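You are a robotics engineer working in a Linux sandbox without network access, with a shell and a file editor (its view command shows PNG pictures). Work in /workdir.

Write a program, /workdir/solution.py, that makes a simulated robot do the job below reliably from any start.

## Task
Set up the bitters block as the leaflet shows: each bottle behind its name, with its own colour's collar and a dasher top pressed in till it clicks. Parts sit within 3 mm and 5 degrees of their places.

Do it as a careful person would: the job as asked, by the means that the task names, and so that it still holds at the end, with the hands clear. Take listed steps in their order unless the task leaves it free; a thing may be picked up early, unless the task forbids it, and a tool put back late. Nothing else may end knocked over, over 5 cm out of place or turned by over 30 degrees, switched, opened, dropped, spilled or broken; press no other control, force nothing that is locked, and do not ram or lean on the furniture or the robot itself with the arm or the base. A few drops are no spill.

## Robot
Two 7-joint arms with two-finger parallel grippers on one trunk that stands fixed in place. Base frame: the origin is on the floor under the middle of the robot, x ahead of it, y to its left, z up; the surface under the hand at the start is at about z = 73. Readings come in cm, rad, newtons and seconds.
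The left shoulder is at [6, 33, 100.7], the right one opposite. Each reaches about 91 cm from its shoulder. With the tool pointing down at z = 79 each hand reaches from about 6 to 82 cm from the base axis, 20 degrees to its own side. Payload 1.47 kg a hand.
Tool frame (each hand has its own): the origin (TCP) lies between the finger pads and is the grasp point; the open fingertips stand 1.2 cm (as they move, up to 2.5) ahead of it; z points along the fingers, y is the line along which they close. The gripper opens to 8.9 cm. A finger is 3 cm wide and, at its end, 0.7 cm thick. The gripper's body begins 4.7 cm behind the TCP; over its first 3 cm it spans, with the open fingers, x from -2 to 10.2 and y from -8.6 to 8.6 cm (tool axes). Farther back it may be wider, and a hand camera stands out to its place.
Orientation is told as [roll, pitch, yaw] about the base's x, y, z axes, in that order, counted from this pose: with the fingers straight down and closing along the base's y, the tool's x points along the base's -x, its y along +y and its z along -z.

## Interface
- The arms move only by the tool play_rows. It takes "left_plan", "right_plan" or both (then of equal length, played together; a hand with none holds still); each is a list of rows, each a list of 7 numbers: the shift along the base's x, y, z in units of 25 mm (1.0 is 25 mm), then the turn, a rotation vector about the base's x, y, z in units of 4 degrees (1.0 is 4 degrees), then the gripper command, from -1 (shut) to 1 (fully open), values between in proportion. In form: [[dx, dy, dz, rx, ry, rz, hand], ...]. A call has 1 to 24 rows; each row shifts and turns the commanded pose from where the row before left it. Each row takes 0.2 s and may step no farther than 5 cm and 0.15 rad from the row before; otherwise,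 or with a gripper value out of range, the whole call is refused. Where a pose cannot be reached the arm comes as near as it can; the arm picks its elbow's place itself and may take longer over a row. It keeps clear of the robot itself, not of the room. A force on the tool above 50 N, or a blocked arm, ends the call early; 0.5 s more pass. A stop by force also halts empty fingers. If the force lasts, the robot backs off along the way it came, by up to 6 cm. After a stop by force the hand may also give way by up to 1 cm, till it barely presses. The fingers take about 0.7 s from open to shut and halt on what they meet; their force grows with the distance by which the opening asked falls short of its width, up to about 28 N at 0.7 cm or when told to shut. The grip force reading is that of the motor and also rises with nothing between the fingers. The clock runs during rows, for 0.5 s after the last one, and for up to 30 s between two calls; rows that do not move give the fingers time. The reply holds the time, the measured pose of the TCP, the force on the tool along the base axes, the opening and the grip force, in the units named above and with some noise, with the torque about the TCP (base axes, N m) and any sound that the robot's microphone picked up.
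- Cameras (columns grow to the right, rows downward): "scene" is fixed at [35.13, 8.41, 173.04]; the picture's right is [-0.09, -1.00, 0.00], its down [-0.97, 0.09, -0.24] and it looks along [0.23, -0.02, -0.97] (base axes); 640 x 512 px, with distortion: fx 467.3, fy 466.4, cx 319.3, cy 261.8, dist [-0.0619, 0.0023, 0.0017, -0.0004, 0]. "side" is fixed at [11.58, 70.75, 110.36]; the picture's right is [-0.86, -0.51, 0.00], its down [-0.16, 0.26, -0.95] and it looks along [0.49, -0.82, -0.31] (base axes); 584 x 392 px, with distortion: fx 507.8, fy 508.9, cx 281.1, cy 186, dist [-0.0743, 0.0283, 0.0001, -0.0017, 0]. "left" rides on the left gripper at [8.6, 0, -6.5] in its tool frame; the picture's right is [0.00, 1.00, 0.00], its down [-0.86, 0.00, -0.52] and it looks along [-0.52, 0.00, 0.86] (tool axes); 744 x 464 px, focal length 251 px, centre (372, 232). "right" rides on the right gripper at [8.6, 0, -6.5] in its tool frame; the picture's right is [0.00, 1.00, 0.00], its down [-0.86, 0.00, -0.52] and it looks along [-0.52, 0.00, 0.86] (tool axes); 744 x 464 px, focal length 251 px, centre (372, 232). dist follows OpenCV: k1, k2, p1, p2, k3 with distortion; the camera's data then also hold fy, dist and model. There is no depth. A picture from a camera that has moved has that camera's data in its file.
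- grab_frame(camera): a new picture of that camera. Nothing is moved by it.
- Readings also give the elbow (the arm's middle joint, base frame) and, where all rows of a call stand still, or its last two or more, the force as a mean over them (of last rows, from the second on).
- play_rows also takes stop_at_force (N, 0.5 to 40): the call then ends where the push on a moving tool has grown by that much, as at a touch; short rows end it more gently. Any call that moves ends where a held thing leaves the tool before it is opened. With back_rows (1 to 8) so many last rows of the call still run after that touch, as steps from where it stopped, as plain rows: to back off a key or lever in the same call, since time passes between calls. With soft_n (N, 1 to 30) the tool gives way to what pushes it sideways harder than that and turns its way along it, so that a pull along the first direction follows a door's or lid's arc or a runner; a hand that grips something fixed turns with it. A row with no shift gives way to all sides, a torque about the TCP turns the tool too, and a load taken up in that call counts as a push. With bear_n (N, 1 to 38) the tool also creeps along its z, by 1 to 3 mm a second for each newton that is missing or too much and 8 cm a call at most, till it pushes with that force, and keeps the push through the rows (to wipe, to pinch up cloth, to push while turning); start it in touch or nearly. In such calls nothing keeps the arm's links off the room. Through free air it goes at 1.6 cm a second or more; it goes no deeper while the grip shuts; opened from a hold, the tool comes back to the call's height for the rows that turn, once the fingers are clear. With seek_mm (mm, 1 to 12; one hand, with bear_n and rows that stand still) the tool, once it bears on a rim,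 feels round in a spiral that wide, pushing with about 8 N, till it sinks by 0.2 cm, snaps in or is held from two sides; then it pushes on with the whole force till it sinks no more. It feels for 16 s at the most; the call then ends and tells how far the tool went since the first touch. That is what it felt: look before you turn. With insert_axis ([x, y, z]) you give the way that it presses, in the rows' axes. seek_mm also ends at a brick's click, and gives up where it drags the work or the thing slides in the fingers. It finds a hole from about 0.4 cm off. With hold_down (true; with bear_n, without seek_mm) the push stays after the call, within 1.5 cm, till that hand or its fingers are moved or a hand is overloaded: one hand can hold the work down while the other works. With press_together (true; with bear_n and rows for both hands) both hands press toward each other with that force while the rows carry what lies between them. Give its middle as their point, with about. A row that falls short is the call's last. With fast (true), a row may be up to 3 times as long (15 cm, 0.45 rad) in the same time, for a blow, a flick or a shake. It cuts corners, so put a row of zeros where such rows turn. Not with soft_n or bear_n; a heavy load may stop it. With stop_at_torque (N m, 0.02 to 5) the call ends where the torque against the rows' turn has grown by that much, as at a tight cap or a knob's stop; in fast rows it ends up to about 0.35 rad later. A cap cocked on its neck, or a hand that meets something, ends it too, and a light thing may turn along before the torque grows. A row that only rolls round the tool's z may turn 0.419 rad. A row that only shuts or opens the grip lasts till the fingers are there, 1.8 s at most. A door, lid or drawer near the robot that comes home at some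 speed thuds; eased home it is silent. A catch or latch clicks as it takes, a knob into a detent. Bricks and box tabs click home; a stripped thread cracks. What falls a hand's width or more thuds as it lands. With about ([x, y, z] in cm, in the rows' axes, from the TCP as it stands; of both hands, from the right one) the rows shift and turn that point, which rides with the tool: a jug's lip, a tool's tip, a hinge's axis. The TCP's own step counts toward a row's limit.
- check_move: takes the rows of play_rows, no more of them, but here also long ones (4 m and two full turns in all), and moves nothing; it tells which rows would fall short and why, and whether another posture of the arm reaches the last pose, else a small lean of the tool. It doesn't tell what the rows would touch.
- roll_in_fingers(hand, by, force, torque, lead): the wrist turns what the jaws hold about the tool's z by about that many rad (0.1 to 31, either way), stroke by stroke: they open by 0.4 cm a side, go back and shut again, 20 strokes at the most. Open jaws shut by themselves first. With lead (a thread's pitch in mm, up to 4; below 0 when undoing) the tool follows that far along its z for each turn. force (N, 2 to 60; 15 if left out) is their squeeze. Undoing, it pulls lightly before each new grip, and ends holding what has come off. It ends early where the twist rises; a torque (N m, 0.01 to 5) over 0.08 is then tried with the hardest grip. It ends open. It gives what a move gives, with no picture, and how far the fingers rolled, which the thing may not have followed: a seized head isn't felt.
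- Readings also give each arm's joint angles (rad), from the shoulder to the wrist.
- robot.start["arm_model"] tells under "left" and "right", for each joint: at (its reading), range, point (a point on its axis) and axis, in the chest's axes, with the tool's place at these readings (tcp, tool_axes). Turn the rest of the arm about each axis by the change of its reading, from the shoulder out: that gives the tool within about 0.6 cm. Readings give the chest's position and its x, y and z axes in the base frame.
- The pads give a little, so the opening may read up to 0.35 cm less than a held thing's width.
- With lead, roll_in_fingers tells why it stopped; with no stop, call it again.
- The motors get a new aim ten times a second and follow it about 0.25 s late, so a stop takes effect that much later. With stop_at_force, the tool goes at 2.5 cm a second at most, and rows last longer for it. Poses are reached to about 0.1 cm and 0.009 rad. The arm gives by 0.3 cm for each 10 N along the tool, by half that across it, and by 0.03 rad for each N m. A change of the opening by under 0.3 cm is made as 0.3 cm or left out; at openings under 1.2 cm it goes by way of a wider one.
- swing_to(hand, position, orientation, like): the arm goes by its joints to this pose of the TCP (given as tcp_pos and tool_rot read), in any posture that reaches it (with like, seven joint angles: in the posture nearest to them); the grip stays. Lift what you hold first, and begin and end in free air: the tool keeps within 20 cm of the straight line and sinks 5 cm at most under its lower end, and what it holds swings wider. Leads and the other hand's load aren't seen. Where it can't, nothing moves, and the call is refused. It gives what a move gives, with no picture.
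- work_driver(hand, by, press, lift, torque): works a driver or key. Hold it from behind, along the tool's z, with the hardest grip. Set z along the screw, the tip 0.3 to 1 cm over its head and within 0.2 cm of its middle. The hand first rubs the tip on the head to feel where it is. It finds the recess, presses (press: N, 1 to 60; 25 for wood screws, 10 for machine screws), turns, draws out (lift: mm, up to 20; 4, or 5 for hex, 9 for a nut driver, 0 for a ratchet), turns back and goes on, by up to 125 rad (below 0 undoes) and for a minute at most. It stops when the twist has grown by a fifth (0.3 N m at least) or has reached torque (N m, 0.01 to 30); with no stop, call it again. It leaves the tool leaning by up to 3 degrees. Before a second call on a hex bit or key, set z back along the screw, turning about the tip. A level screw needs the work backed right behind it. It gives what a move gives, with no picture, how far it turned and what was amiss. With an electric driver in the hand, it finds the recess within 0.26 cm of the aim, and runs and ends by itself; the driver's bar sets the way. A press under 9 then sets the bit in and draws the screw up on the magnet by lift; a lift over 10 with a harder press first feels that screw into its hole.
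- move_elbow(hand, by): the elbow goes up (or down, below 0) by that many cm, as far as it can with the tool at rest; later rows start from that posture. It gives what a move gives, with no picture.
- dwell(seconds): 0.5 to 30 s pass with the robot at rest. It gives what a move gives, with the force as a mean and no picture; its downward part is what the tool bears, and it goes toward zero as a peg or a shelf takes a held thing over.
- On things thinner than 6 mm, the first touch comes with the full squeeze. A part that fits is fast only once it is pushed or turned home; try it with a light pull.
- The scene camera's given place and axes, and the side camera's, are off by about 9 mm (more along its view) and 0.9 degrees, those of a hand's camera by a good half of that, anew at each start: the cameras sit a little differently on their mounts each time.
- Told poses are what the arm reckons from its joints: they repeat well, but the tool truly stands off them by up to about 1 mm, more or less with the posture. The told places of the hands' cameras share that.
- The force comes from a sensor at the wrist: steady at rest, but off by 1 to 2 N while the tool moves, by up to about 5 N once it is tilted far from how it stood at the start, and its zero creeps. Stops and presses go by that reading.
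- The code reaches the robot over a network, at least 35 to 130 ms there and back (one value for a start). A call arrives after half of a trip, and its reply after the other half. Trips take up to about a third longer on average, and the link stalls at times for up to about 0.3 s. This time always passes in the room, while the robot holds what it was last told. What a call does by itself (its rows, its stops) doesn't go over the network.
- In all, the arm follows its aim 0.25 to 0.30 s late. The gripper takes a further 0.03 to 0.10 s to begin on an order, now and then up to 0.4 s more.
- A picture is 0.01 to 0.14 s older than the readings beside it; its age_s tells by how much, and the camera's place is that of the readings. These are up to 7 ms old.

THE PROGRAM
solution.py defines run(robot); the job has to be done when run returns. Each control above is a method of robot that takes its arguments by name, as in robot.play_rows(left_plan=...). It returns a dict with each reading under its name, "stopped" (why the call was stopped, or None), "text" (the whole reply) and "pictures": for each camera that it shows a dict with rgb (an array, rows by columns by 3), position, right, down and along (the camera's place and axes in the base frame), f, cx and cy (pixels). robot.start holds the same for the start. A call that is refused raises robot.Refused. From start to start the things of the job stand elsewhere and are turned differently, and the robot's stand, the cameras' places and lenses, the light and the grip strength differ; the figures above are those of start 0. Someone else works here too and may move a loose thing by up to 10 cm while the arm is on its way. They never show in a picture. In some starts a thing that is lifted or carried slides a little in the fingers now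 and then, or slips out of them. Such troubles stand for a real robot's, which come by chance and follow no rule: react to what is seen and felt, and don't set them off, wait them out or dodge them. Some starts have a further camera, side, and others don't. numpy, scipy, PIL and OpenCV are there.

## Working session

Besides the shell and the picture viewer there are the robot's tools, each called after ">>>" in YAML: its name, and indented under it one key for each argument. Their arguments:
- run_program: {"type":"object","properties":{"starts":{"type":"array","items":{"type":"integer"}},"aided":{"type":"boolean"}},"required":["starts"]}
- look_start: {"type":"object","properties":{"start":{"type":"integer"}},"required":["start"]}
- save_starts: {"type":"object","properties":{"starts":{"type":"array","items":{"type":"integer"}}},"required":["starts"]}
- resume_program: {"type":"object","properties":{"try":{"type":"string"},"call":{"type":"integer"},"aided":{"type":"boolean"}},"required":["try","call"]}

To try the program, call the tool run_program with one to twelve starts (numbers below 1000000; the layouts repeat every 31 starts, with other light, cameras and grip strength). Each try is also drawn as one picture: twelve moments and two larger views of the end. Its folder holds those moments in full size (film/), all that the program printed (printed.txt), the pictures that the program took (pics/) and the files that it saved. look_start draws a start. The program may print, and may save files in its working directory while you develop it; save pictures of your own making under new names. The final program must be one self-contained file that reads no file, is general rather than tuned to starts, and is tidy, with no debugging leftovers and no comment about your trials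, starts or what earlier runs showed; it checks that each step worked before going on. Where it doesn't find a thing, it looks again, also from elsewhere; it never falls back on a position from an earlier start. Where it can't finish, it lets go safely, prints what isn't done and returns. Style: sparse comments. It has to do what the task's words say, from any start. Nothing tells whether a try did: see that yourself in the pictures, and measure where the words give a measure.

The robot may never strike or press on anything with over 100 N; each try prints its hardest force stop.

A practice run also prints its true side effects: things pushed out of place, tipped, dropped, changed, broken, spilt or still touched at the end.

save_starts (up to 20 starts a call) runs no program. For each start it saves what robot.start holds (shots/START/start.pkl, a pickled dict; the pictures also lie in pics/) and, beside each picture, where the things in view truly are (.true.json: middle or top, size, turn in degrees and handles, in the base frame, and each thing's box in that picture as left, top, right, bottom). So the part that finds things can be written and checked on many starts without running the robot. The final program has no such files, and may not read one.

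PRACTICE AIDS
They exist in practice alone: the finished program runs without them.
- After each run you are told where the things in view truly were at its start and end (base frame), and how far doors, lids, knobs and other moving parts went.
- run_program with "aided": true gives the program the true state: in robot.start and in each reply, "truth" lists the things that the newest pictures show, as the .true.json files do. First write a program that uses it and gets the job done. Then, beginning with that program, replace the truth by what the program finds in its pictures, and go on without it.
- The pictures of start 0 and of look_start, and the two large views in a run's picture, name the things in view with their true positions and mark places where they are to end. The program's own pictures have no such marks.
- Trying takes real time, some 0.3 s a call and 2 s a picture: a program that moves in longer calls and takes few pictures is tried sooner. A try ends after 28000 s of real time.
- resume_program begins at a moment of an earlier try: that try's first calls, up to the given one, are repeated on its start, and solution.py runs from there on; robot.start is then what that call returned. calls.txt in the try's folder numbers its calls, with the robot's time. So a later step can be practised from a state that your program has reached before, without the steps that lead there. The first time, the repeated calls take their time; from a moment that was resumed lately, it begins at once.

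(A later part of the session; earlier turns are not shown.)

View /workdir/tmp/m0.png

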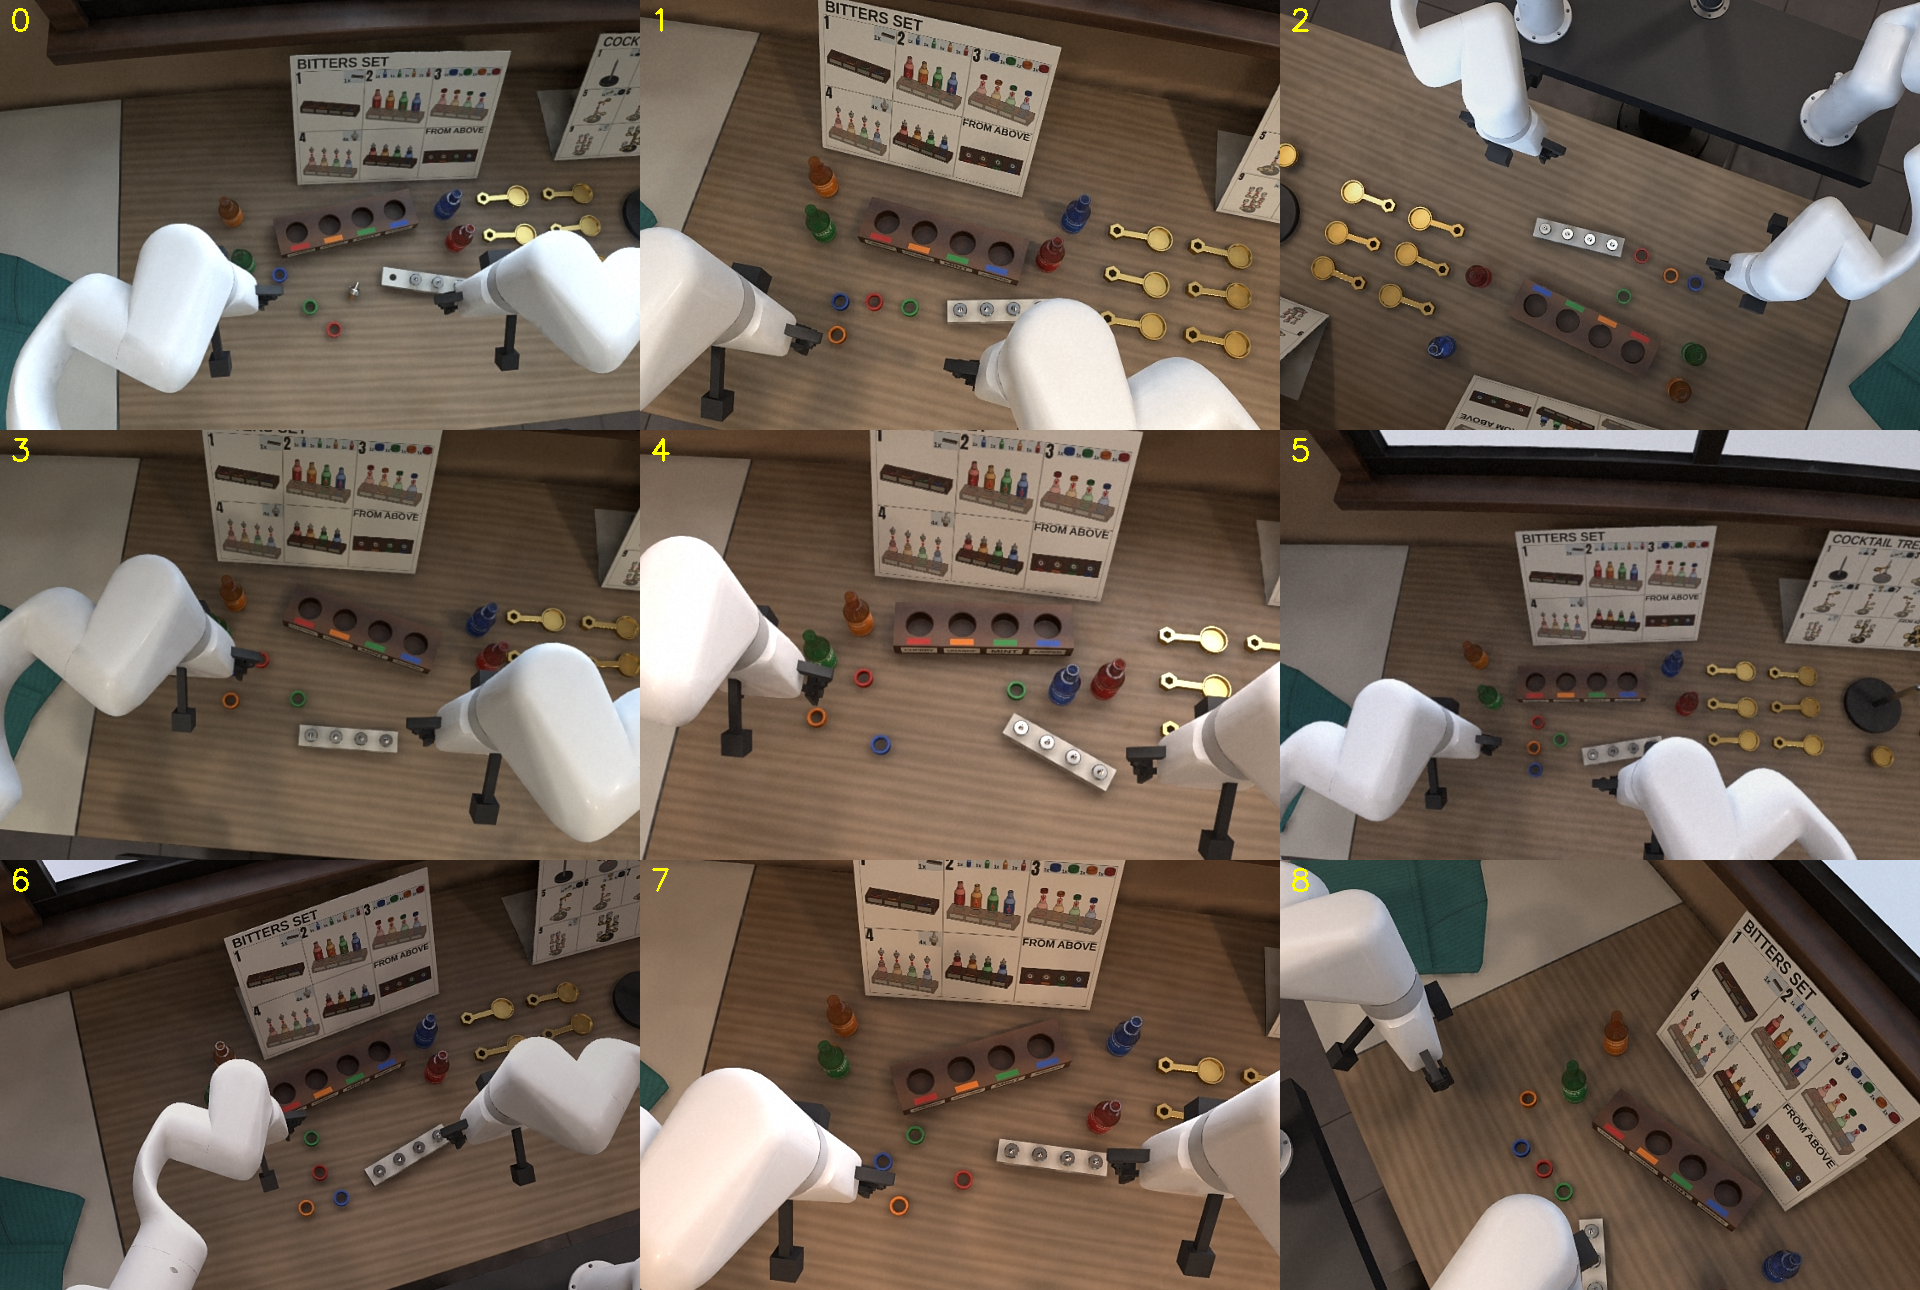

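View /workdir/tmp/m1.png

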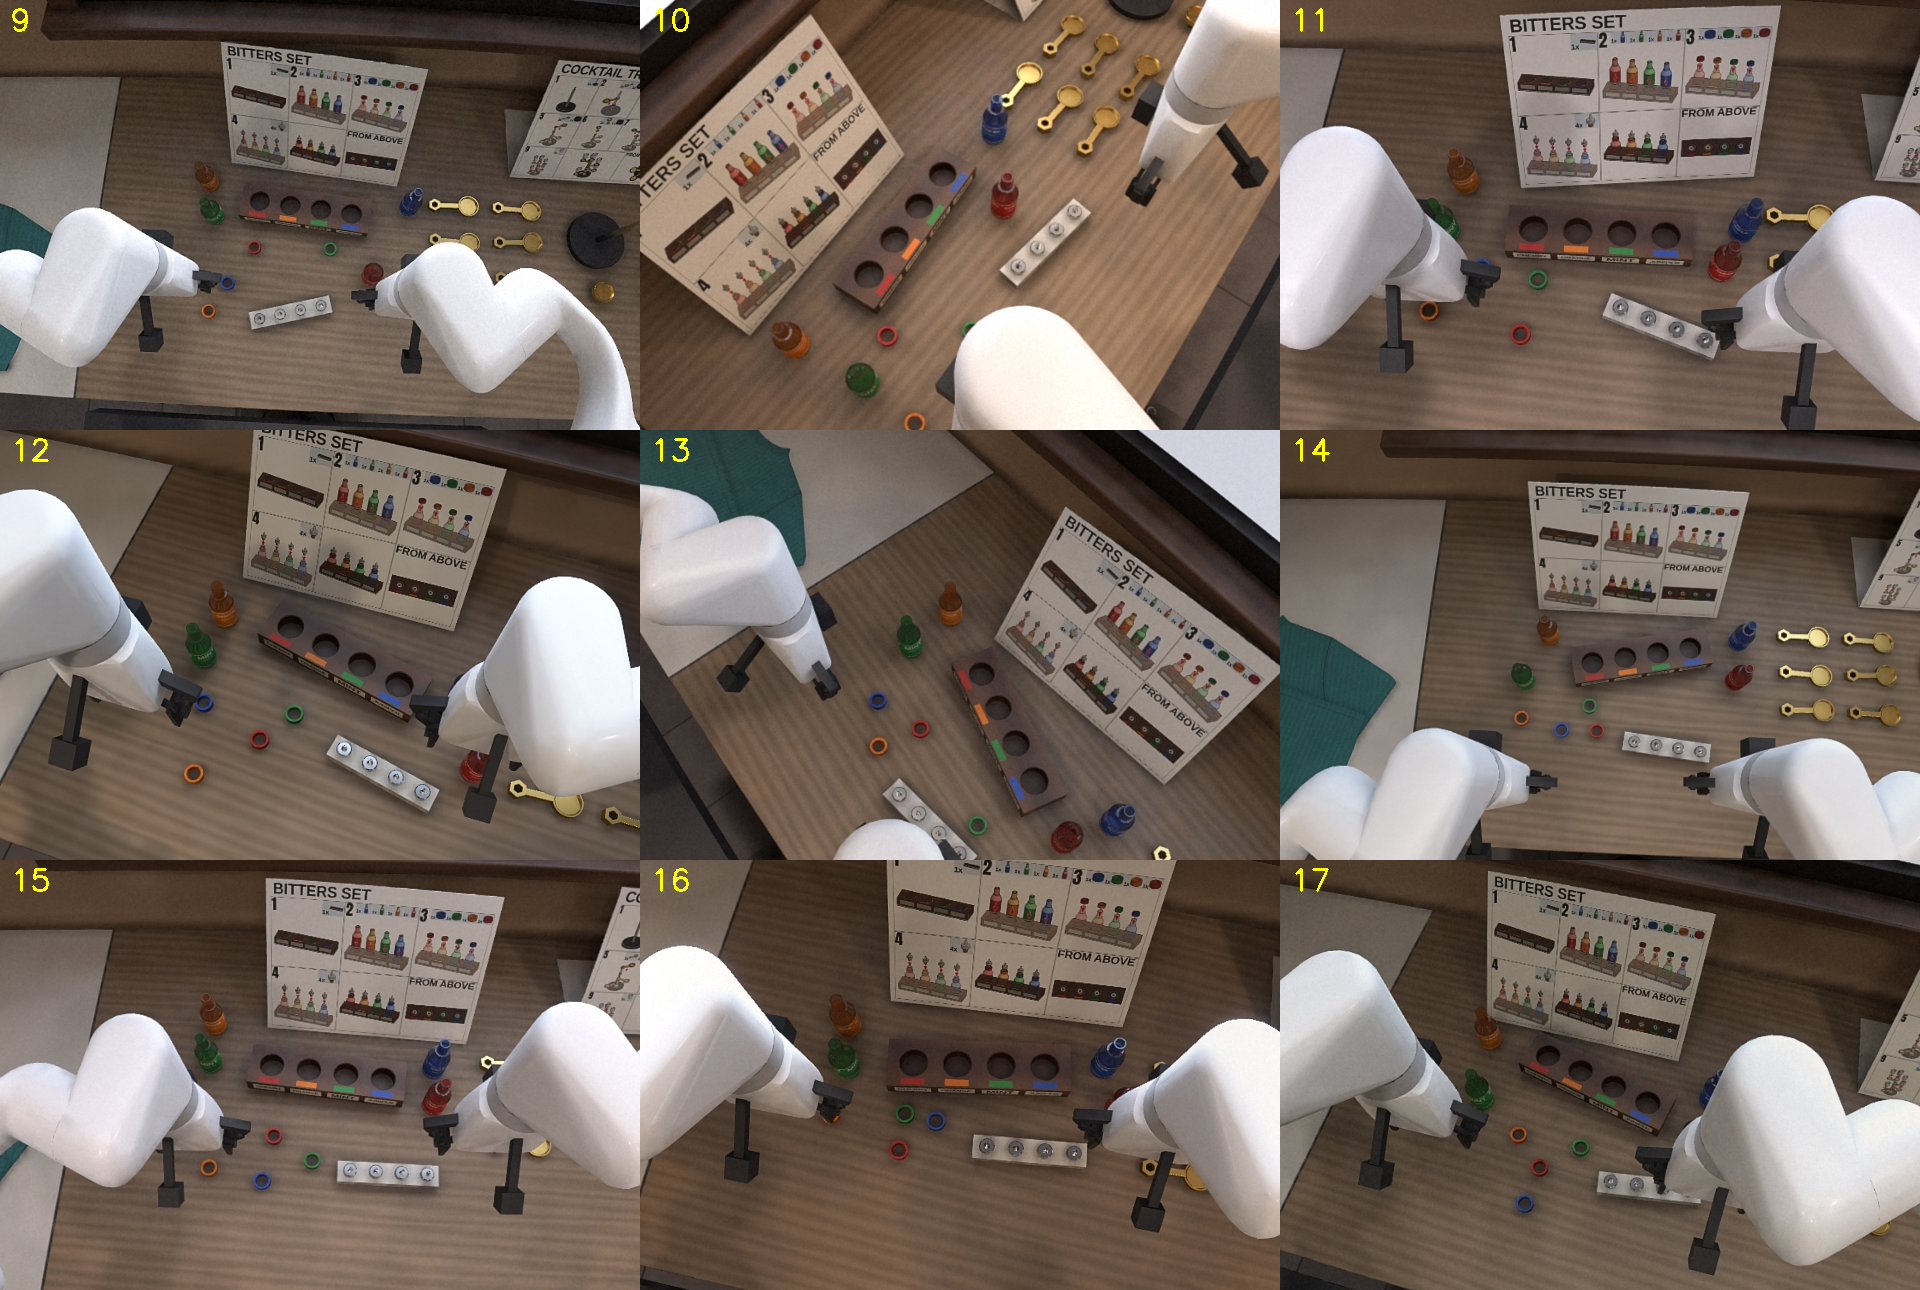

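```bash
cd /workdir; cat > tmp/common.py <<'E'
import pickle, numpy as np, cv2, json, glob
def truth(i):
    T={}
    for f in glob.glob(f'/workdir/shots/{i}/pics/*.true.json'):
        for t in json.load(open(f))['things']:
            T[(t['name'],tuple(t['centre']))]=t
    return list(T.values())
def start(i): return pickle.load(open(f'/workdir/shots/{i}/start.pkl','rb'))
E
cat > tmp/a.py <<'E'
from common import *
import collections
D=collections.defaultdict(list)
for i in range(40):
    T=truth(i)
    for t in T:
        D[t['name']].append(t['centre']+[t['yaw']]+t['size'])
        if t['tilt']: print(i,t)
    if len([t for t in T if 'tree' not in t['name']])!=14: print(i,[t['name'] for t in T])
    b=[t for t in T if t['name']=='bitters block'][0]
    r=[t for t in T if 'rack' in t['name']][0]
    B=np.array([t['centre'][:2] for t in T if 'bottle' in t['name']])
    C=np.array([t['centre'][:2] for t in T if 'collar' in t['name']])
    d=lambda A,B:np.sort(np.linalg.norm(A[:,None]-B[None],axis=2).ravel())
    print(i,b['centre'],b['yaw'],r['centre'],r['yaw'],'BB %.1f CC %.1f BC %.1f'%(d(B,B)[4],d(C,C)[4],d(B,C)[0]),B.tolist())
for k,v in D.items():
    v=np.array(v); print(k,v.min(0),v.max(0))
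E
cd tmp; python3 a.py
```

```text
0 {'name': 'dasher top', 'centre': [50.3, -1.7, 74.4], 'size': [2.5, 2.5, 4.2], 'yaw': 152.0, 'tilt': 65, 'foot_top_z': [72.4, 76.4], 'box': [219, 167, 239, 194]}
0 [65.4, -1.2, 75.0] -81.0 [50.8, -17.3, 74.0] -103.0 BB 7.8 CC 7.1 BC 7.9 [[59.4, -25.6], [69.4, 23.9], [58.0, 21.6], [67.1, -24.1]]
1 [70.3, -1.2, 75.0] -95.0 [59.2, -13.9, 74.0] -78.0 BB 9.5 CC 6.2 BC 14.5 [[70.7, -21.2], [77.6, 24.1], [68.3, 21.9], [79.5, -24.9]]
2 [66.6, -1.2, 75.0] -95.0 [49.1, -8.8, 74.0] -84.0 BB 8.1 CC 5.5 BC 14.7 [[64.0, -25.3], [71.9, 21.4], [63.8, 21.8], [80.2, -27.3]]
3 [63.9, 2.7, 75.0] -106.0 [41.4, 4.1, 74.0] -90.0 BB 7.8 CC 6.0 BC 7.1 [[59.0, -23.0], [68.6, 29.2], [60.7, 31.4], [66.5, -21.0]]
4 [71.7, 9.3, 75.0] -86.0 [51.0, -4.8, 74.0] -115.0 BB 7.4 CC 10.4 BC 7.8 [[63.3, -12.3], [71.3, 31.2], [63.8, 36.6], [61.7, -5.1]]
5 [63.6, 3.8, 75.0] -87.0 [47.9, -6.9, 74.0] -78.0 BB 10.4 CC 5.2 BC 12.5 [[59.3, -21.5], [68.9, 30.2], [58.7, 25.4], [69.1, -18.1]]
6 [64.7, 4.2, 75.0] -82.0 [43.5, -5.8, 74.0] -76.0 BB 8.4 CC 6.9 BC 21.0 [[59.1, -17.2], [74.0, 25.0], [65.6, 29.0], [67.5, -17.7]]
7 [64.3, -5.2, 75.0] -66.0 [49.6, -19.4, 74.0] -91.0 BB 8.1 CC 7.3 BC 19.1 [[57.3, -27.2], [69.6, 20.5], [61.5, 20.5], [72.2, -29.9]]
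8 [71.5, -5.7, 75.0] -69.0 [48.9, -16.2, 74.0] -116.0 BB 12.0 CC 5.6 BC 9.0 [[63.8, -30.6], [74.8, 20.2], [62.9, 15.3], [75.8, -30.6]]
9 [66.2, -1.9, 75.0] -96.0 [41.3, 0.4, 74.0] -75.0 BB 8.8 CC 7.8 BC 11.6 [[50.8, -18.1], [72.7, 22.4], [64.2, 20.3], [68.4, -27.2]]
10 [72.7, -1.3, 75.0] -86.0 [52.1, -13.1, 74.0] -99.0 BB 13.3 CC 6.1 BC 8.4 [[61.9, -14.7], [75.0, 25.5], [61.8, 23.8], [72.0, -26.4]]
11 [63.3, -3.2, 75.0] -90.0 [48.3, -13.9, 74.0] -109.0 BB 8.3 CC 9.6 BC 9.6 [[58.9, -24.0], [73.0, 21.0], [63.6, 23.3], [66.3, -27.8]]
12 [65.7, 10.5, 75.0] -104.0 [47.7, -1.3, 74.0] -103.0 BB 9.1 CC 7.4 BC 9.0 [[52.8, -15.9], [68.6, 34.4], [59.5, 35.1], [64.9, -11.2]]
13 [68.1, -9.7, 75.0] -105.0 [46.6, -14.6, 74.0] -83.0 BB 9.2 CC 8.3 BC 12.7 [[63.0, -31.0], [75.6, 15.9], [64.9, 15.2], [71.6, -34.3]]
14 [66.9, 4.8, 75.0] -79.0 [46.9, -1.3, 74.0] -96.0 BB 9.5 CC 5.9 BC 8.9 [[62.8, -16.9], [71.7, 25.9], [60.9, 30.7], [72.2, -17.9]]
15 [64.9, -0.4, 75.0] -96.0 [45.1, -12.2, 74.0] -92.0 BB 8.0 CC 8.9 BC 20.7 [[59.7, -21.8], [76.7, 23.3], [67.8, 23.4], [67.7, -22.2]]
16 [62.8, -7.2, 75.0] -81.0 [50.2, -18.2, 74.0] -84.0 BB 7.6 CC 5.5 BC 9.0 [[60.7, -32.0], [66.5, 17.2], [59.1, 15.4], [68.0, -28.5]]
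17 [65.5, -5.8, 75.0] -104.0 [47.1, -20.5, 74.0] -82.0 BB 10.4 CC 7.3 BC 11.0 [[58.2, -26.3], [70.4, 18.5], [56.9, 15.6], [68.3, -28.6]]
18 {'name': 'dasher top', 'centre': [56.4, -1.5, 74.4], 'size': [2.5, 2.5, 4.2], 'yaw': -34.0, 'tilt': 69, 'foot_top_z': [72.2, 76.5], 'box': [256, 217, 274, 232]}
18 [68.1, 3.4, 75.0] -84.0 [50.8, -11.0, 74.0] -122.0 BB 7.6 CC 7.3 BC 7.4 [[61.7, -19.2], [78.1, 28.2], [64.6, 26.9], [69.3, -19.3]]
19 [62.0, -8.0, 75.0] -80.0 [46.8, -15.7, 74.0] -79.0 BB 11.5 CC 6.0 BC 9.6 [[55.4, -30.8], [68.4, 18.8], [56.9, 18.6], [66.9, -32.4]]
20 [63.1, -4.5, 75.0] -75.0 [46.5, -19.2, 74.0] -89.0 BB 8.3 CC 6.0 BC 6.8 [[60.5, -26.4], [66.5, 17.7], [44.4, 9.9], [67.2, -31.3]]
21 [66.1, 9.6, 75.0] -68.0 [42.8, 3.5, 74.0] -83.0 BB 8.8 CC 6.8 BC 17.8 [[61.2, -17.4], [67.3, 34.3], [58.5, 34.7], [72.8, -14.8]]
22 [71.2, -2.6, 75.0] -97.0 [47.8, -3.3, 74.0] -93.0 BB 9.6 CC 5.6 BC 10.2 [[52.4, -17.8], [73.4, 23.8], [63.9, 22.3], [63.6, -23.5]]
23 [72.1, 2.1, 75.0] -78.0 [53.2, -11.2, 74.0] -98.0 BB 10.4 CC 9.5 BC 7.5 [[64.8, -21.1], [73.4, 28.6], [63.1, 27.2], [75.7, -22.5]]
24 [66.0, -1.4, 75.0] -90.0 [55.5, -18.7, 74.0] -85.0 BB 10.0 CC 6.7 BC 7.6 [[63.9, -24.4], [72.8, 19.9], [64.2, 25.0], [74.7, -23.9]]
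25 [70.0, 8.9, 75.0] -91.0 [53.2, -5.2, 74.0] -83.0 BB 8.1 CC 5.6 BC 10.0 [[65.5, -15.1], [74.2, 32.7], [62.8, 33.1], [73.6, -15.5]]
26 [66.1, -6.4, 75.0] -90.0 [44.8, -16.5, 74.0] -102.0 BB 10.1 CC 9.5 BC 8.5 [[55.0, -21.3], [68.1, 16.8], [57.7, 18.7], [61.4, -29.1]]
27 [66.6, 8.3, 75.0] -86.0 [52.7, -6.9, 74.0] -87.0 BB 10.5 CC 7.8 BC 9.8 [[60.5, -13.3], [70.5, 31.0], [60.0, 32.1], [71.0, -13.4]]
28 [65.1, -4.8, 75.0] -103.0 [50.2, -21.3, 74.0] -91.0 BB 8.4 CC 7.5 BC 7.1 [[59.6, -28.2], [67.0, 19.1], [58.6, 18.2], [70.5, -30.4]]
29 [62.1, -6.1, 75.0] -85.0 [48.5, -16.8, 74.0] -82.0 BB 11.2 CC 6.2 BC 10.2 [[55.7, -32.7], [68.6, 15.5], [58.4, 20.1], [66.8, -30.4]]
30 [68.5, 10.3, 75.0] -86.0 [49.0, -1.8, 74.0] -83.0 BB 7.0 CC 9.3 BC 8.3 [[67.4, -13.4], [72.1, 31.0], [64.2, 36.4], [74.3, -12.0]]
31 {'name': 'dasher top', 'centre': [50.3, -1.7, 74.4], 'size': [2.5, 2.5, 4.2], 'yaw': 152.0, 'tilt': 65, 'foot_top_z': [72.4, 76.4], 'box': [273, 212, 288, 234]}
31 [65.4, -1.2, 75.0] -81.0 [50.8, -17.3, 74.0] -103.0 BB 7.8 CC 7.1 BC 7.9 [[59.4, -25.6], [69.4, 23.9], [58.0, 21.6], [67.1, -24.1]]
32 [70.3, -1.2, 75.0] -95.0 [59.2, -13.9, 74.0] -78.0 BB 9.5 CC 6.2 BC 14.5 [[70.7, -21.2], [77.6, 24.1], [68.3, 21.9], [79.5, -24.9]]
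33 [66.6, -1.2, 75.0] -95.0 [49.1, -8.8, 74.0] -84.0 BB 8.1 CC 5.5 BC 14.7 [[64.0, -25.3], [71.9, 21.4], [63.8, 21.8], [80.2, -27.3]]
34 [63.9, 2.7, 75.0] -106.0 [41.4, 4.1, 74.0] -90.0 BB 7.8 CC 6.0 BC 7.1 [[59.0, -23.0], [68.6, 29.2], [60.7, 31.4], [66.5, -21.0]]
35 [71.7, 9.3, 75.0] -86.0 [51.0, -4.8, 74.0] -115.0 BB 7.4 CC 10.4 BC 7.8 [[63.3, -12.3], [71.3, 31.2], [63.8, 36.6], [61.7, -5.1]]
36 [63.6, 3.8, 75.0] -87.0 [47.9, -6.9, 74.0] -78.0 BB 10.4 CC 5.2 BC 12.5 [[59.3, -21.5], [68.9, 30.2], [58.7, 25.4], [69.1, -18.1]]
37 [64.7, 4.1, 75.0] -82.0 [43.5, -5.8, 74.0] -76.0 BB 8.4 CC 6.9 BC 21.1 [[59.1, -17.2], [74.0, 25.0], [65.7, 29.0], [67.5, -17.8]]
38 [64.3, -5.2, 75.0] -66.0 [49.6, -19.4, 74.0] -91.0 BB 8.1 CC 7.3 BC 19.1 [[57.3, -27.2], [69.6, 20.5], [61.5, 20.5], [72.2, -29.9]]
39 [71.5, -5.7, 75.0] -69.0 [48.9, -16.2, 74.0] -116.0 BB 12.0 CC 5.6 BC 9.0 [[63.8, -30.6], [74.8, 20.2], [62.9, 15.3], [75.8, -30.6]]
bitters block [  62.    -9.7   75.  -106.    31.     8.4    4. ] [ 72.7  10.5  75.  -66.   31.    8.4   4. ]
red dasher bottle [  50.8  -32.7   78.7 -161.     4.5    4.5   11.4] [ 70.7 -12.3  78.7 178.    4.5   4.5  11.4]
red collar [  42.1   -4.6   73.6 -175.     3.2    3.     1.3] [ 63.9  29.2  73.6 170.    3.2   3.    1.3]
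orange dasher bottle [  66.5   15.5   78.7 -179.     4.5    4.5   11.4] [ 78.1  34.4  78.7 145.    4.5   4.5  11.4]
orange collar [  38.2    2.5   73.6 -141.     3.2    3.     1.3] [ 60.6  36.   73.6 140.    3.2   3.    1.3]
green dasher bottle [  44.4    9.9   78.7 -107.     4.5    4.5   11.4] [ 68.3  36.6  78.7 123.    4.5   4.5  11.4]
green collar [  45.6  -19.8   73.6 -150.     3.2    3.     1.3] [ 61.3  20.4  73.6 164.    3.2   3.    1.3]
blue dasher bottle [  61.4  -34.3   78.7 -171.     4.5    4.5   11.4] [ 80.2  -5.1  78.7 155.    4.5   4.5  11.4]
blue collar [  38.7   -1.8   73.6 -151.     3.2    3.     1.3] [ 59.4  31.8  73.6 136.    3.2   3.    1.3]
dasher top [  39.5  -28.5   74.4 -122.     2.5    2.5    4.2] [ 60.7  11.3  75.7 152.    2.5   2.5   4.2]
dasher drying rack [  41.3  -21.3   74.  -122.    19.     4.     2. ] [ 59.2   4.1  74.  -75.   19.    4.    2. ]
tree arm [ 51.7 -43.4  73.8 -93.   12.4   5.1   1.6] [ 70.1 -28.3  73.8 -88.   12.4   5.1   1.6]
```

>>> look_start:
  start: 4

```text
clock: 0.0
left_tcp_pos: [49.62, 34.22, 99.0]
left_tool_rot: [0.0, 0.002, 0.0]
left_contact_force: [0.0, 0.0, 0.0]
left_ft_torque: [0.0, 0.0, 0.0]
left_width: 8.89
left_gripper_force: 0.0
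left_joint angles: [1.292, -0.374, -1.18, 2.096, -0.368, 1.22, -2.871]
left_elbow: [8.22, 42.8, 128.73]
right_tcp_pos: [43.47, -15.86, 99.39]
right_tool_rot: [0.0, 0.0, 0.002]
right_contact_force: [0.0, 0.0, 0.0]
right_ft_torque: [0.0, 0.0, 0.0]
right_width: 8.89
right_gripper_force: 0.0
right_joint angles: [1.454, -0.363, -0.913, 2.175, -0.304, 1.21, -2.457]
right_elbow: [9.3, -40.78, 129.2]
chest position: [0.01, -0.01, 100.7]
chest axes: [[1.0, 0.0004, 0.0], [-0.0004, 1.0, 0.0], [0.0, 0.0, 1.0]]
pictures: runs/003_start4/pics/000_scene.png, runs/003_start4/pics/000_right.png, runs/003_start4/pics/000_left.png, runs/003_start4/pics/000_side.png
```

View /workdir/runs/003_start4/pics/000_side.png

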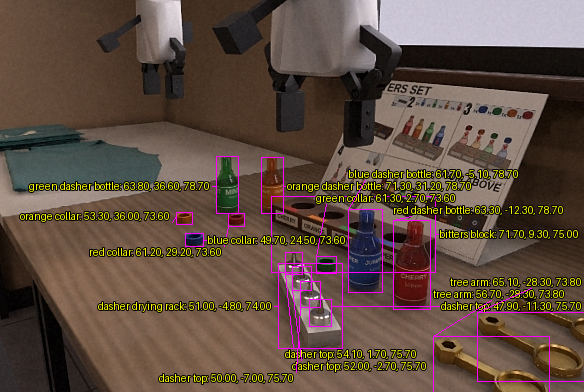

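```bash
cd /workdir/tmp; cat > a.py <<'E'
from common import *
ims=[]
for i in range(0,16):
    s=start(i+18)
    im=s['pictures']['left' if i%2 else 'right']['rgb'][::-1,::-1,::-1].copy()
    cv2.putText(im,str(i+18),(10,30),0,1,(0,255,255),2)
    ims.append(im[:400,50:690])
cv2.imwrite('m0.png',np.vstack([np.hstack(ims[j*3:j*3+3]) for j in range(4)]))
E
python3 a.py
```

```text
(no output)
```

View /workdir/tmp/m0.png

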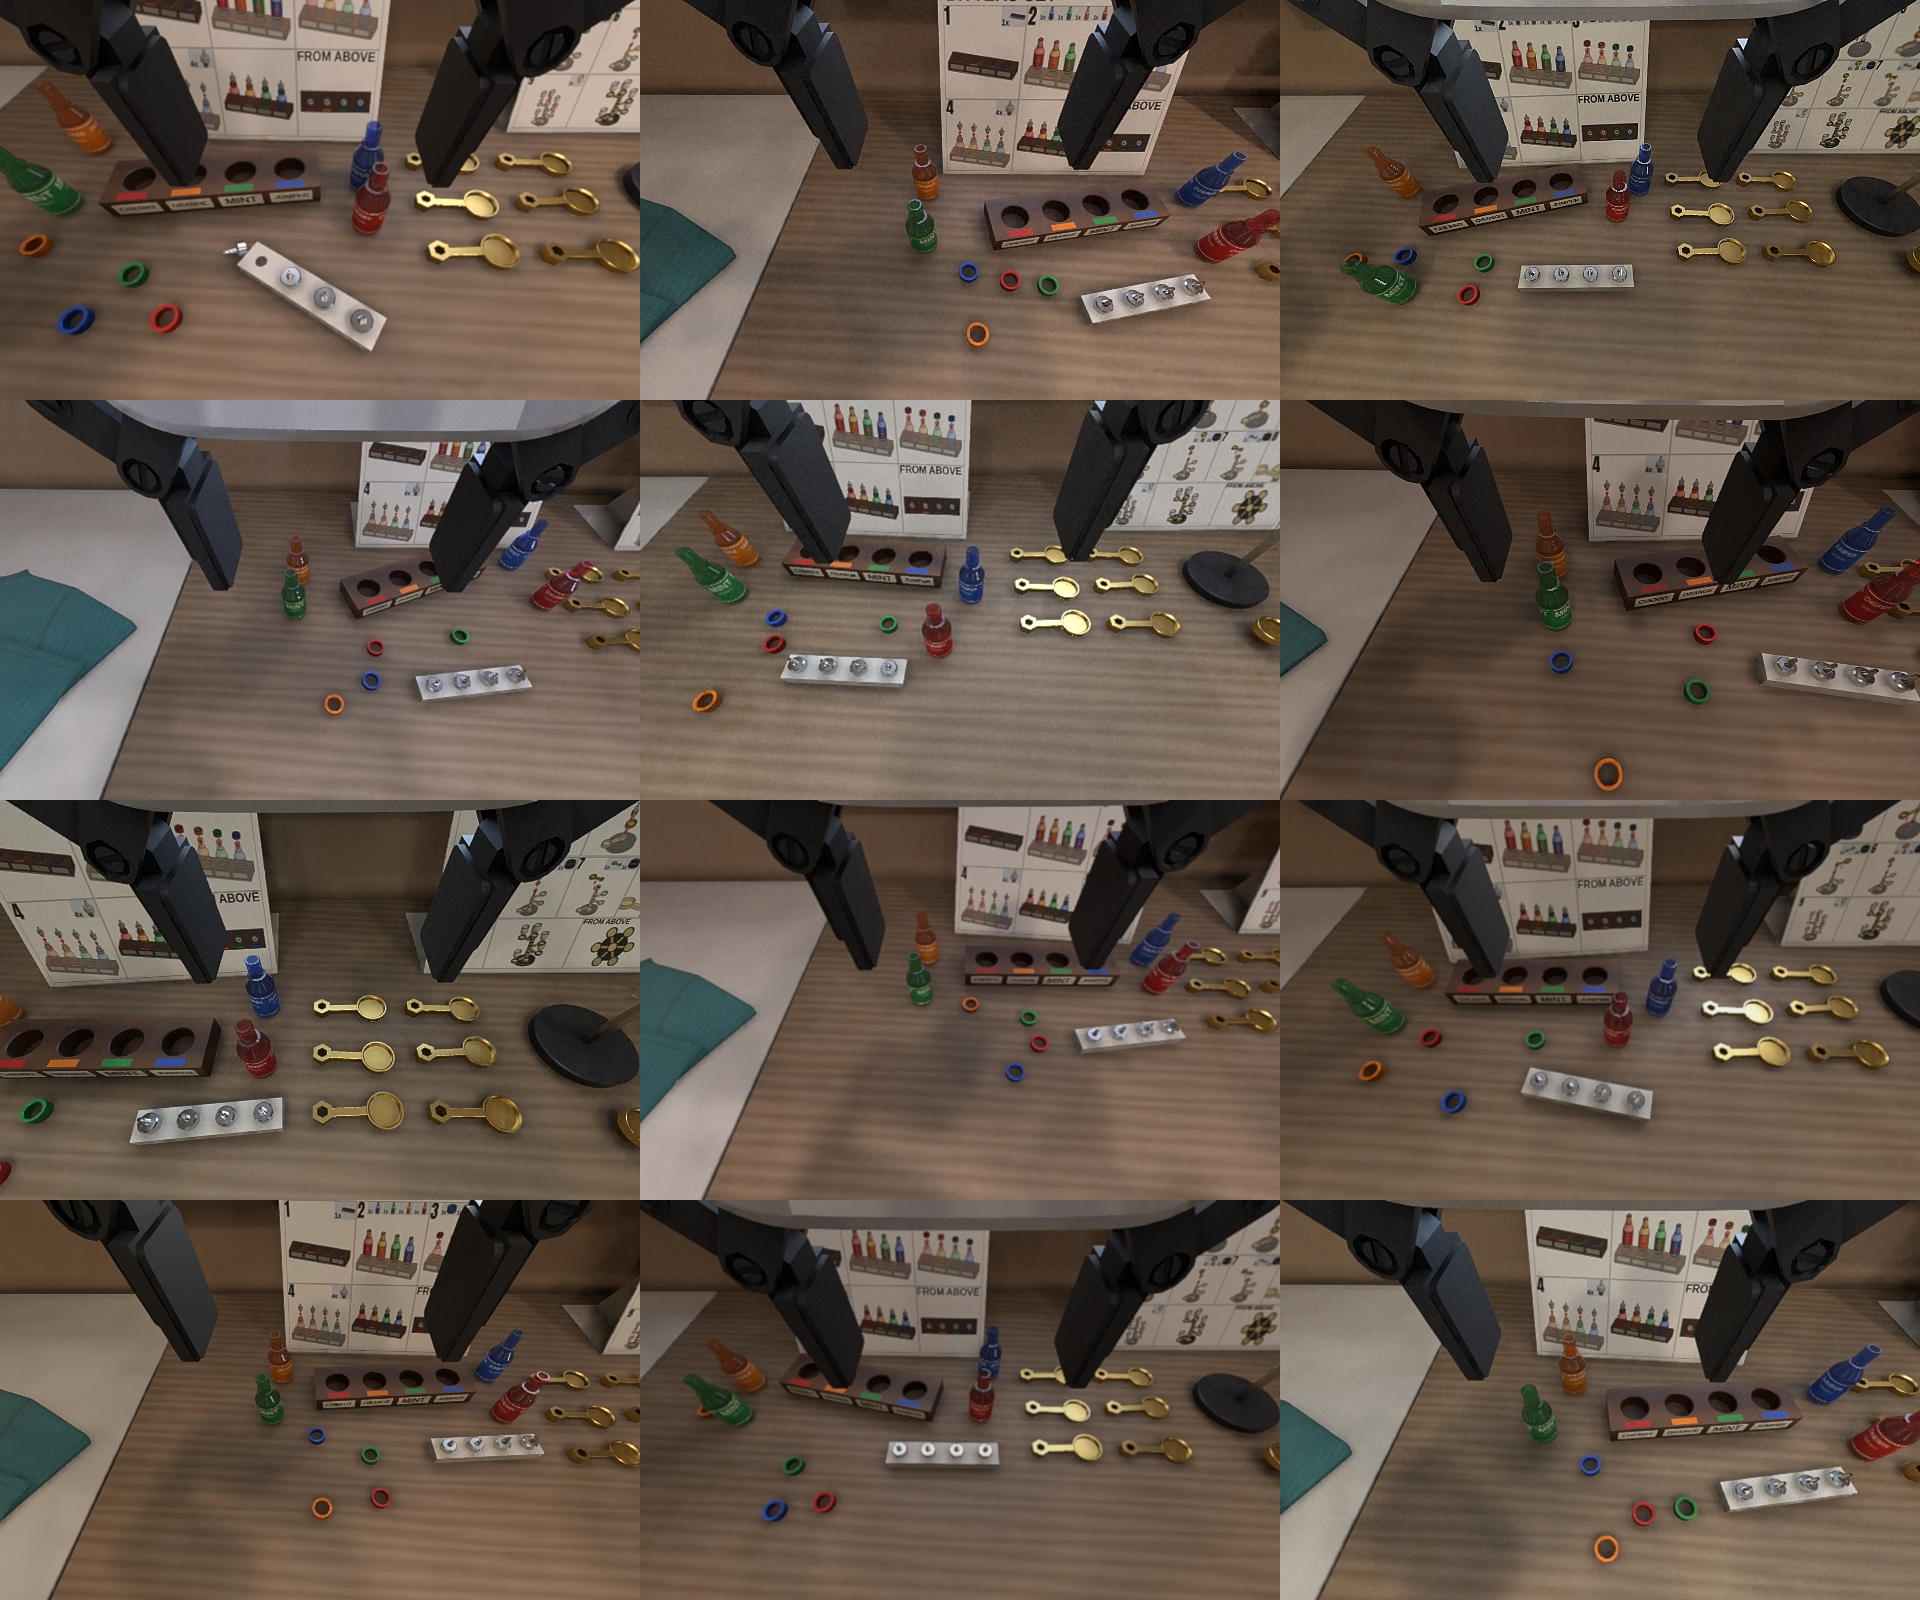

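```bash
cd /workdir; cat > tmp/a.py <<'E'
from common import *
from scipy.spatial.transform import Rotation as Ro
R0=np.diag([-1.,1,-1])
for i in range(0,12):
    s=start(i)
    for h in ('left','right'):
        R=Ro.from_euler('xyz',s[h+'_tool_rot']).as_matrix()@R0
        p=s['pictures'][h]
        print(i,h,np.round(R.T@(p['position']-s[h+'_tcp_pos']),2),np.round(R.T@p['along'],3),np.round(R.T@p['right'],3),p['f'],p['cx'],p['cy'],p['rgb'].shape,p.get('dist'))
E
cd tmp; python3 a.py; cd ..
cat > solution.py <<'E'
import numpy as np, pickle, time, os, sys
from scipy.spatial.transform import Rotation as Ro
R0=np.diag([-1.,1,-1])
def run(robot):
    print(os.getcwd(), os.listdir('.'), sys.path, [a for a in dir(robot) if not a.startswith('_')])
    S={'r':robot.start}
    T=robot.start['truth']
    print(type(T), T if isinstance(T,dict) else T[:2])
    def pose(h):
        r=S['r']; return np.array(r[h+'_tcp_pos']),Ro.from_euler('xyz',r[h+'_tool_rot'])
    def go(h,p,rpy=(0,0,0),g=1,**kw):
        p0,R=pose(h); d=np.array(p)-p0; w=(Ro.from_euler('xyz',rpy,degrees=True)*R.inv()).as_rotvec()
        n=int(max(2,np.ceil(np.linalg.norm(d)/3),np.ceil(np.linalg.norm(w)/.12)))
        rows=[list(d/n/2.5)+list(np.degrees(w)/n/4)+[g]]*n
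        t=time.time()
        S['r']=r=robot.play_rows(**{h+'_plan':rows},**kw)
        print('go',h,p,rpy,'->',r[h+'_tcp_pos'],r[h+'_tool_rot'],r['stopped'],r['clock'],list(r.get('pictures',{})),round(time.time()-t,2))
        return r
    shots=[]
    def shot(h):
        t=time.time()
        r=robot.grab_frame(camera=h); print('shot',round(time.time()-t,2),r.get('clock'),list(r)); shots.append(r); return r
    r=go('left',[50,15,98]); print(r['text']); print(list(r))
    print(shot('left')['text'])
    r=robot.check_move(right_plan=[[10,10,-5,0,0,0,1],[4,4,0,0,0,0,1],[4,4,0,0,0,0,1]]); print(r)
    go('left',[47.6,8.2,80]); shot('left')
    go('left',[47.6,8.2,76]); shot('left')
    go('left',[47.6,8.2,90]);
    go('left',[58,21.6,90]); shot('left')
    go('left',[58,21.6,83.5]); shot('left')
    go('left',[58,21.6,90]);
    go('left',[64,5,90]); shot('left')
    go('left',[64,5,82]); shot('left')
    go('left',[64,5,92]);
    go('left',[45,25,98],g=-1); shot('left')
    go('right',[51.3,-15,85]); shot('right')
    go('right',[51.3,-15,79]); shot('right')
    go('right',[50.3,-1.7,79]); shot('right'); shot('side')
    pickle.dump(shots,open('shots.pkl','wb'))
E
```

```text
0 left [ 8.58  0.   -6.56] [-0.518  0.001  0.856] [ 0.     1.    -0.001] 250.9 372.0 232.0 (464, 744, 3) None
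0 right [ 8.54 -0.07 -6.54] [-0.518  0.     0.856] [-0.001  1.    -0.001] 250.9 372.0 232.0 (464, 744, 3) None
1 left [ 8.59 -0.02 -6.53] [-0.517 -0.001  0.856] [-0.001  1.     0.001] 250.9 372.0 232.0 (464, 744, 3) None
1 right [ 8.59 -0.08 -6.53] [-0.516 -0.001  0.856] [-0.001  1.     0.001] 250.9 372.0 232.0 (464, 744, 3) None
2 left [ 8.72 -0.03 -6.55] [-0.516 -0.     0.856] [-0.001  1.    -0.   ] 250.9 372.0 232.0 (464, 744, 3) None
2 right [ 8.7   0.04 -6.54] [-0.516  0.     0.857] [-0.001  1.    -0.   ] 250.9 372.0 232.0 (464, 744, 3) None
3 left [ 8.64 -0.04 -6.54] [-0.516 -0.001  0.857] [-0.001  1.     0.   ] 250.9 372.0 232.0 (464, 744, 3) None
3 right [ 8.69 -0.04 -6.52] [-0.517 -0.     0.856] [-0.001  1.    -0.   ] 250.9 372.0 232.0 (464, 744, 3) None
4 left [ 8.69 -0.01 -6.5 ] [-0.517 -0.001  0.856] [-0.001  1.     0.   ] 250.9 372.0 232.0 (464, 744, 3) None
4 right [ 8.66  0.05 -6.55] [-0.517 -0.001  0.856] [-0.002  1.     0.   ] 250.9 372.0 232.0 (464, 744, 3) None
5 left [ 8.69  0.03 -6.52] [-0.517 -0.001  0.856] [0.001 1.    0.001] 250.9 372.0 232.0 (464, 744, 3) None
5 right [ 8.64  0.05 -6.52] [-0.518  0.     0.855] [0.001 1.    0.   ] 250.9 372.0 232.0 (464, 744, 3) None
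6 left [ 8.57  0.01 -6.54] [-0.517  0.001  0.856] [0.003 1.    0.001] 250.9 372.0 232.0 (464, 744, 3) None
6 right [ 8.59 -0.02 -6.51] [-0.519 -0.     0.855] [0.001 1.    0.001] 250.9 372.0 232.0 (464, 744, 3) None
7 left [ 8.68 -0.04 -6.53] [-0.517  0.001  0.856] [ 0.     1.    -0.001] 250.9 372.0 232.0 (464, 744, 3) None
7 right [ 8.68  0.03 -6.49] [-0.516  0.001  0.856] [ 0.     1.    -0.001] 250.9 372.0 232.0 (464, 744, 3) None
8 left [ 8.61 -0.06 -6.51] [-0.517 -0.     0.856] [-0.001  1.    -0.   ] 250.9 372.0 232.0 (464, 744, 3) None
8 right [ 8.66 -0.05 -6.53] [-0.517 -0.     0.856] [-0.001  1.    -0.   ] 250.9 372.0 232.0 (464, 744, 3) None
9 left [ 8.69 -0.02 -6.51] [-0.517 -0.001  0.856] [-0.002  1.     0.   ] 250.9 372.0 232.0 (464, 744, 3) None
9 right [ 8.91  0.03 -6.45] [-0.516 -0.002  0.856] [-0.002  1.     0.001] 250.9 372.0 232.0 (464, 744, 3) None
10 left [ 8.56 -0.02 -6.53] [-0.517 -0.001  0.856] [0.001 1.    0.002] 250.9 372.0 232.0 (464, 744, 3) None
10 right [ 8.57 -0.04 -6.52] [-0.518 -0.001  0.856] [0.001 1.    0.002] 250.9 372.0 232.0 (464, 744, 3) None
11 left [ 8.61  0.06 -6.55] [-0.518 -0.001  0.855] [0.    1.    0.001] 250.9 372.0 232.0 (464, 744, 3) None
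11 right [ 8.55  0.03 -6.52] [-0.518 -0.     0.855] [0. 1. 0.] 250.9 372.0 232.0 (464, 744, 3) None
```

>>> run_program:
  starts: [0]
  aided: true

```text
start 0: the program ran to its end; ended at 24 s after 27 calls; force stops 0; side effects: none; picture: runs/004_start0/film.png
truly, at the start (base frame, cm): bitters block middle [65.4, -1.2, 75.0], turned -81.0 degrees; red dasher bottle middle [59.4, -25.6, 78.7], turned -93.0 degrees; red collar middle [42.4, 3.4, 73.6], turned -107.0 degrees; orange dasher bottle middle [69.4, 23.9, 78.7], turned -91.0 degrees; orange collar middle [49.7, 22.3, 73.6], turned -101.0 degrees; green dasher bottle middle [58.0, 21.6, 78.7], turned -29.0 degrees; green collar middle [47.6, 8.2, 73.6], turned 7.0 degrees; blue dasher bottle middle [67.1, -24.1, 78.7], turned -17.0 degrees; blue collar middle [55.2, 14.2, 73.6], turned -122.0 degrees; dasher top middle [50.3, -1.7, 74.4], turned 152.0 degrees; dasher top middle [51.3, -15.0, 75.7], turned -103.0 degrees; dasher top middle [50.2, -19.7, 75.7], turned -103.0 degrees; dasher top middle [49.1, -24.3, 75.7], turned -103.0 degrees; dasher drying rack middle [50.8, -17.3, 74.0], turned -103.0 degrees; tree arm middle [51.7, -38.4, 73.8], turned -88.0 degrees; tree arm middle [60.1, -38.3, 73.8], turned -93.0 degrees
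truly, at the end (base frame, cm): bitters block middle [65.4, -1.2, 75.0], turned -81.0 degrees; red dasher bottle middle [59.4, -25.6, 78.7], turned -93.0 degrees; red collar middle [42.4, 3.4, 73.6], turned -107.0 degrees; orange dasher bottle middle [69.4, 23.9, 78.7], turned -91.0 degrees; orange collar middle [49.7, 22.3, 73.6], turned -101.0 degrees; green dasher bottle middle [58.0, 21.6, 78.7], turned -29.0 degrees; green collar middle [47.6, 8.2, 73.6], turned 7.0 degrees; blue dasher bottle middle [67.1, -24.1, 78.7], turned -17.0 degrees; blue collar middle [55.2, 14.2, 73.6], turned -122.0 degrees; dasher top middle [50.3, -1.7, 74.4], turned 152.0 degrees; dasher top middle [51.4, -14.2, 75.7], turned -102.0 degrees; dasher top middle [50.3, -19.0, 75.7], turned -103.0 degrees; dasher top middle [49.2, -23.7, 75.7], turned -103.0 degrees; dasher drying rack middle [50.9, -16.7, 74.0], turned -103.0 degrees; leaflet middle [85.0, -12.6, 86.3], turned -92.0 degrees; tree arm middle [51.7, -38.4, 73.8], turned -88.0 degrees
1, -24.3, 75.7], 'size': [2.5, 2.5, 4.2], 'yaw': -103.0, 'tilt': 0, 'foot_top_z': [73.6, 77.8]}, {'name': 'dasher drying rack', 'centre': [50.8, -17.3, 74.0], 'size': [19.0, 4.0, 2.0], 'yaw': -103.0, 'tilt': 0, 'foot_top_z': [73.0, 75.0]}, {'name': 'tree arm', 'centre': [51.7, -38.4, 73.8], 'size': [12.4, 5.1, 1.6], 'yaw': -88.0, 'tilt': 0, 'foot_top_z': [73.0, 74.6]}, {'name': 'tree arm', 'centre': [60.1, -38.3, 73.8], 'size': [12.4, 5.1, 1.6], 'yaw': -93.0, 'tilt': 0, 'foot_top_z': [73.0, 74.6]}], 'pictures': {}}
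go left [47.6, 8.2, 80] (0, 0, 0) -> [47.54, 8.09, 80.03] [0.005, 0.002, -0.003] None 3.7 [] 1.88
shot 0.69 None ['stopped', 'text', 'taken', 'truth', 'pictures']
go left [47.6, 8.2, 76] (0, 0, 0) -> [47.64, 8.21, 76.0] [-0.004, -0.004, -0.003] None 4.8 [] 0.97
shot 0.74 None ['stopped', 'text', 'taken', 'truth', 'pictures']
go left [47.6, 8.2, 90] (0, 0, 0) -> [47.51, 8.16, 90.04] [0.002, -0.001, 0.004] None 6.6 [] 1.46
go left [58, 21.6, 90] (0, 0, 0) -> [58.09, 21.55, 89.97] [-0.003, -0.002, -0.005] None 8.4 [] 2.23
shot 0.72 None ['stopped', 'text', 'taken', 'truth', 'pictures']
go left [58, 21.6, 83.5] (0, 0, 0) -> [57.96, 21.67, 83.43] [-0.004, 0.002, -0.003] None 9.7 [] 1.28
shot 0.58 None ['stopped', 'text', 'taken', 'truth', 'pictures']
go left [58, 21.6, 90] (0, 0, 0) -> [58.02, 21.67, 90.01] [0.005, 0.0, 0.005] None 11.1 [] 1.24
go left [64, 5, 90] (0, 0, 0) -> [64.01, 4.97, 90.07] [0.0, 0.003, -0.003] None 12.9 [] 1.83
shot 0.98 None ['stopped', 'text', 'taken', 'truth', 'pictures']
go left [64, 5, 82] (0, 0, 0) -> [64.02, 4.96, 81.95] [0.0, 0.0, 0.005] None 14.4 [] 1.29
shot 0.74 None ['stopped', 'text', 'taken', 'truth', 'pictures']
go left [64, 5, 92] (0, 0, 0) -> [63.99, 5.03, 91.97] [-0.002, -0.003, -0.003] None 15.9 [] 1.48
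go left [45, 25, 98] (0, 0, 0) -> [44.99, 25.05, 98.03] [0.004, -0.002, 0.003] None 18.7 [] 2.58
shot 0.95 None ['stopped', 'text', 'taken', 'truth', 'pictures']
go right [51.3, -15, 85] (0, 0, 0) -> [51.36, -15.06, 84.99] [-0.002, 0.002, 0.0] None 20.8 [] 2.11
shot 0.67 None ['stopped', 'text', 'taken', 'truth', 'pictures']
go right [51.3, -15, 79] (0, 0, 0) -> [51.23, -15.02, 79.03] [-0.002, 0.0, 0.002] None 22.0 [] 1.18
shot 0.67 None ['stopped', 'text', 'taken', 'truth', 'pictures']
go right [50.3, -1.7, 79] (0, 0, 0) -> [50.38, -1.71, 78.95] [0.0, 0.0, 0.0] None 23.8 [] 2.83
shot 0.92 None ['stopped', 'text', 'taken', 'truth', 'pictures']
shot 0.59 None ['stopped', 'text', 'taken', 'truth', 'pictures']
```

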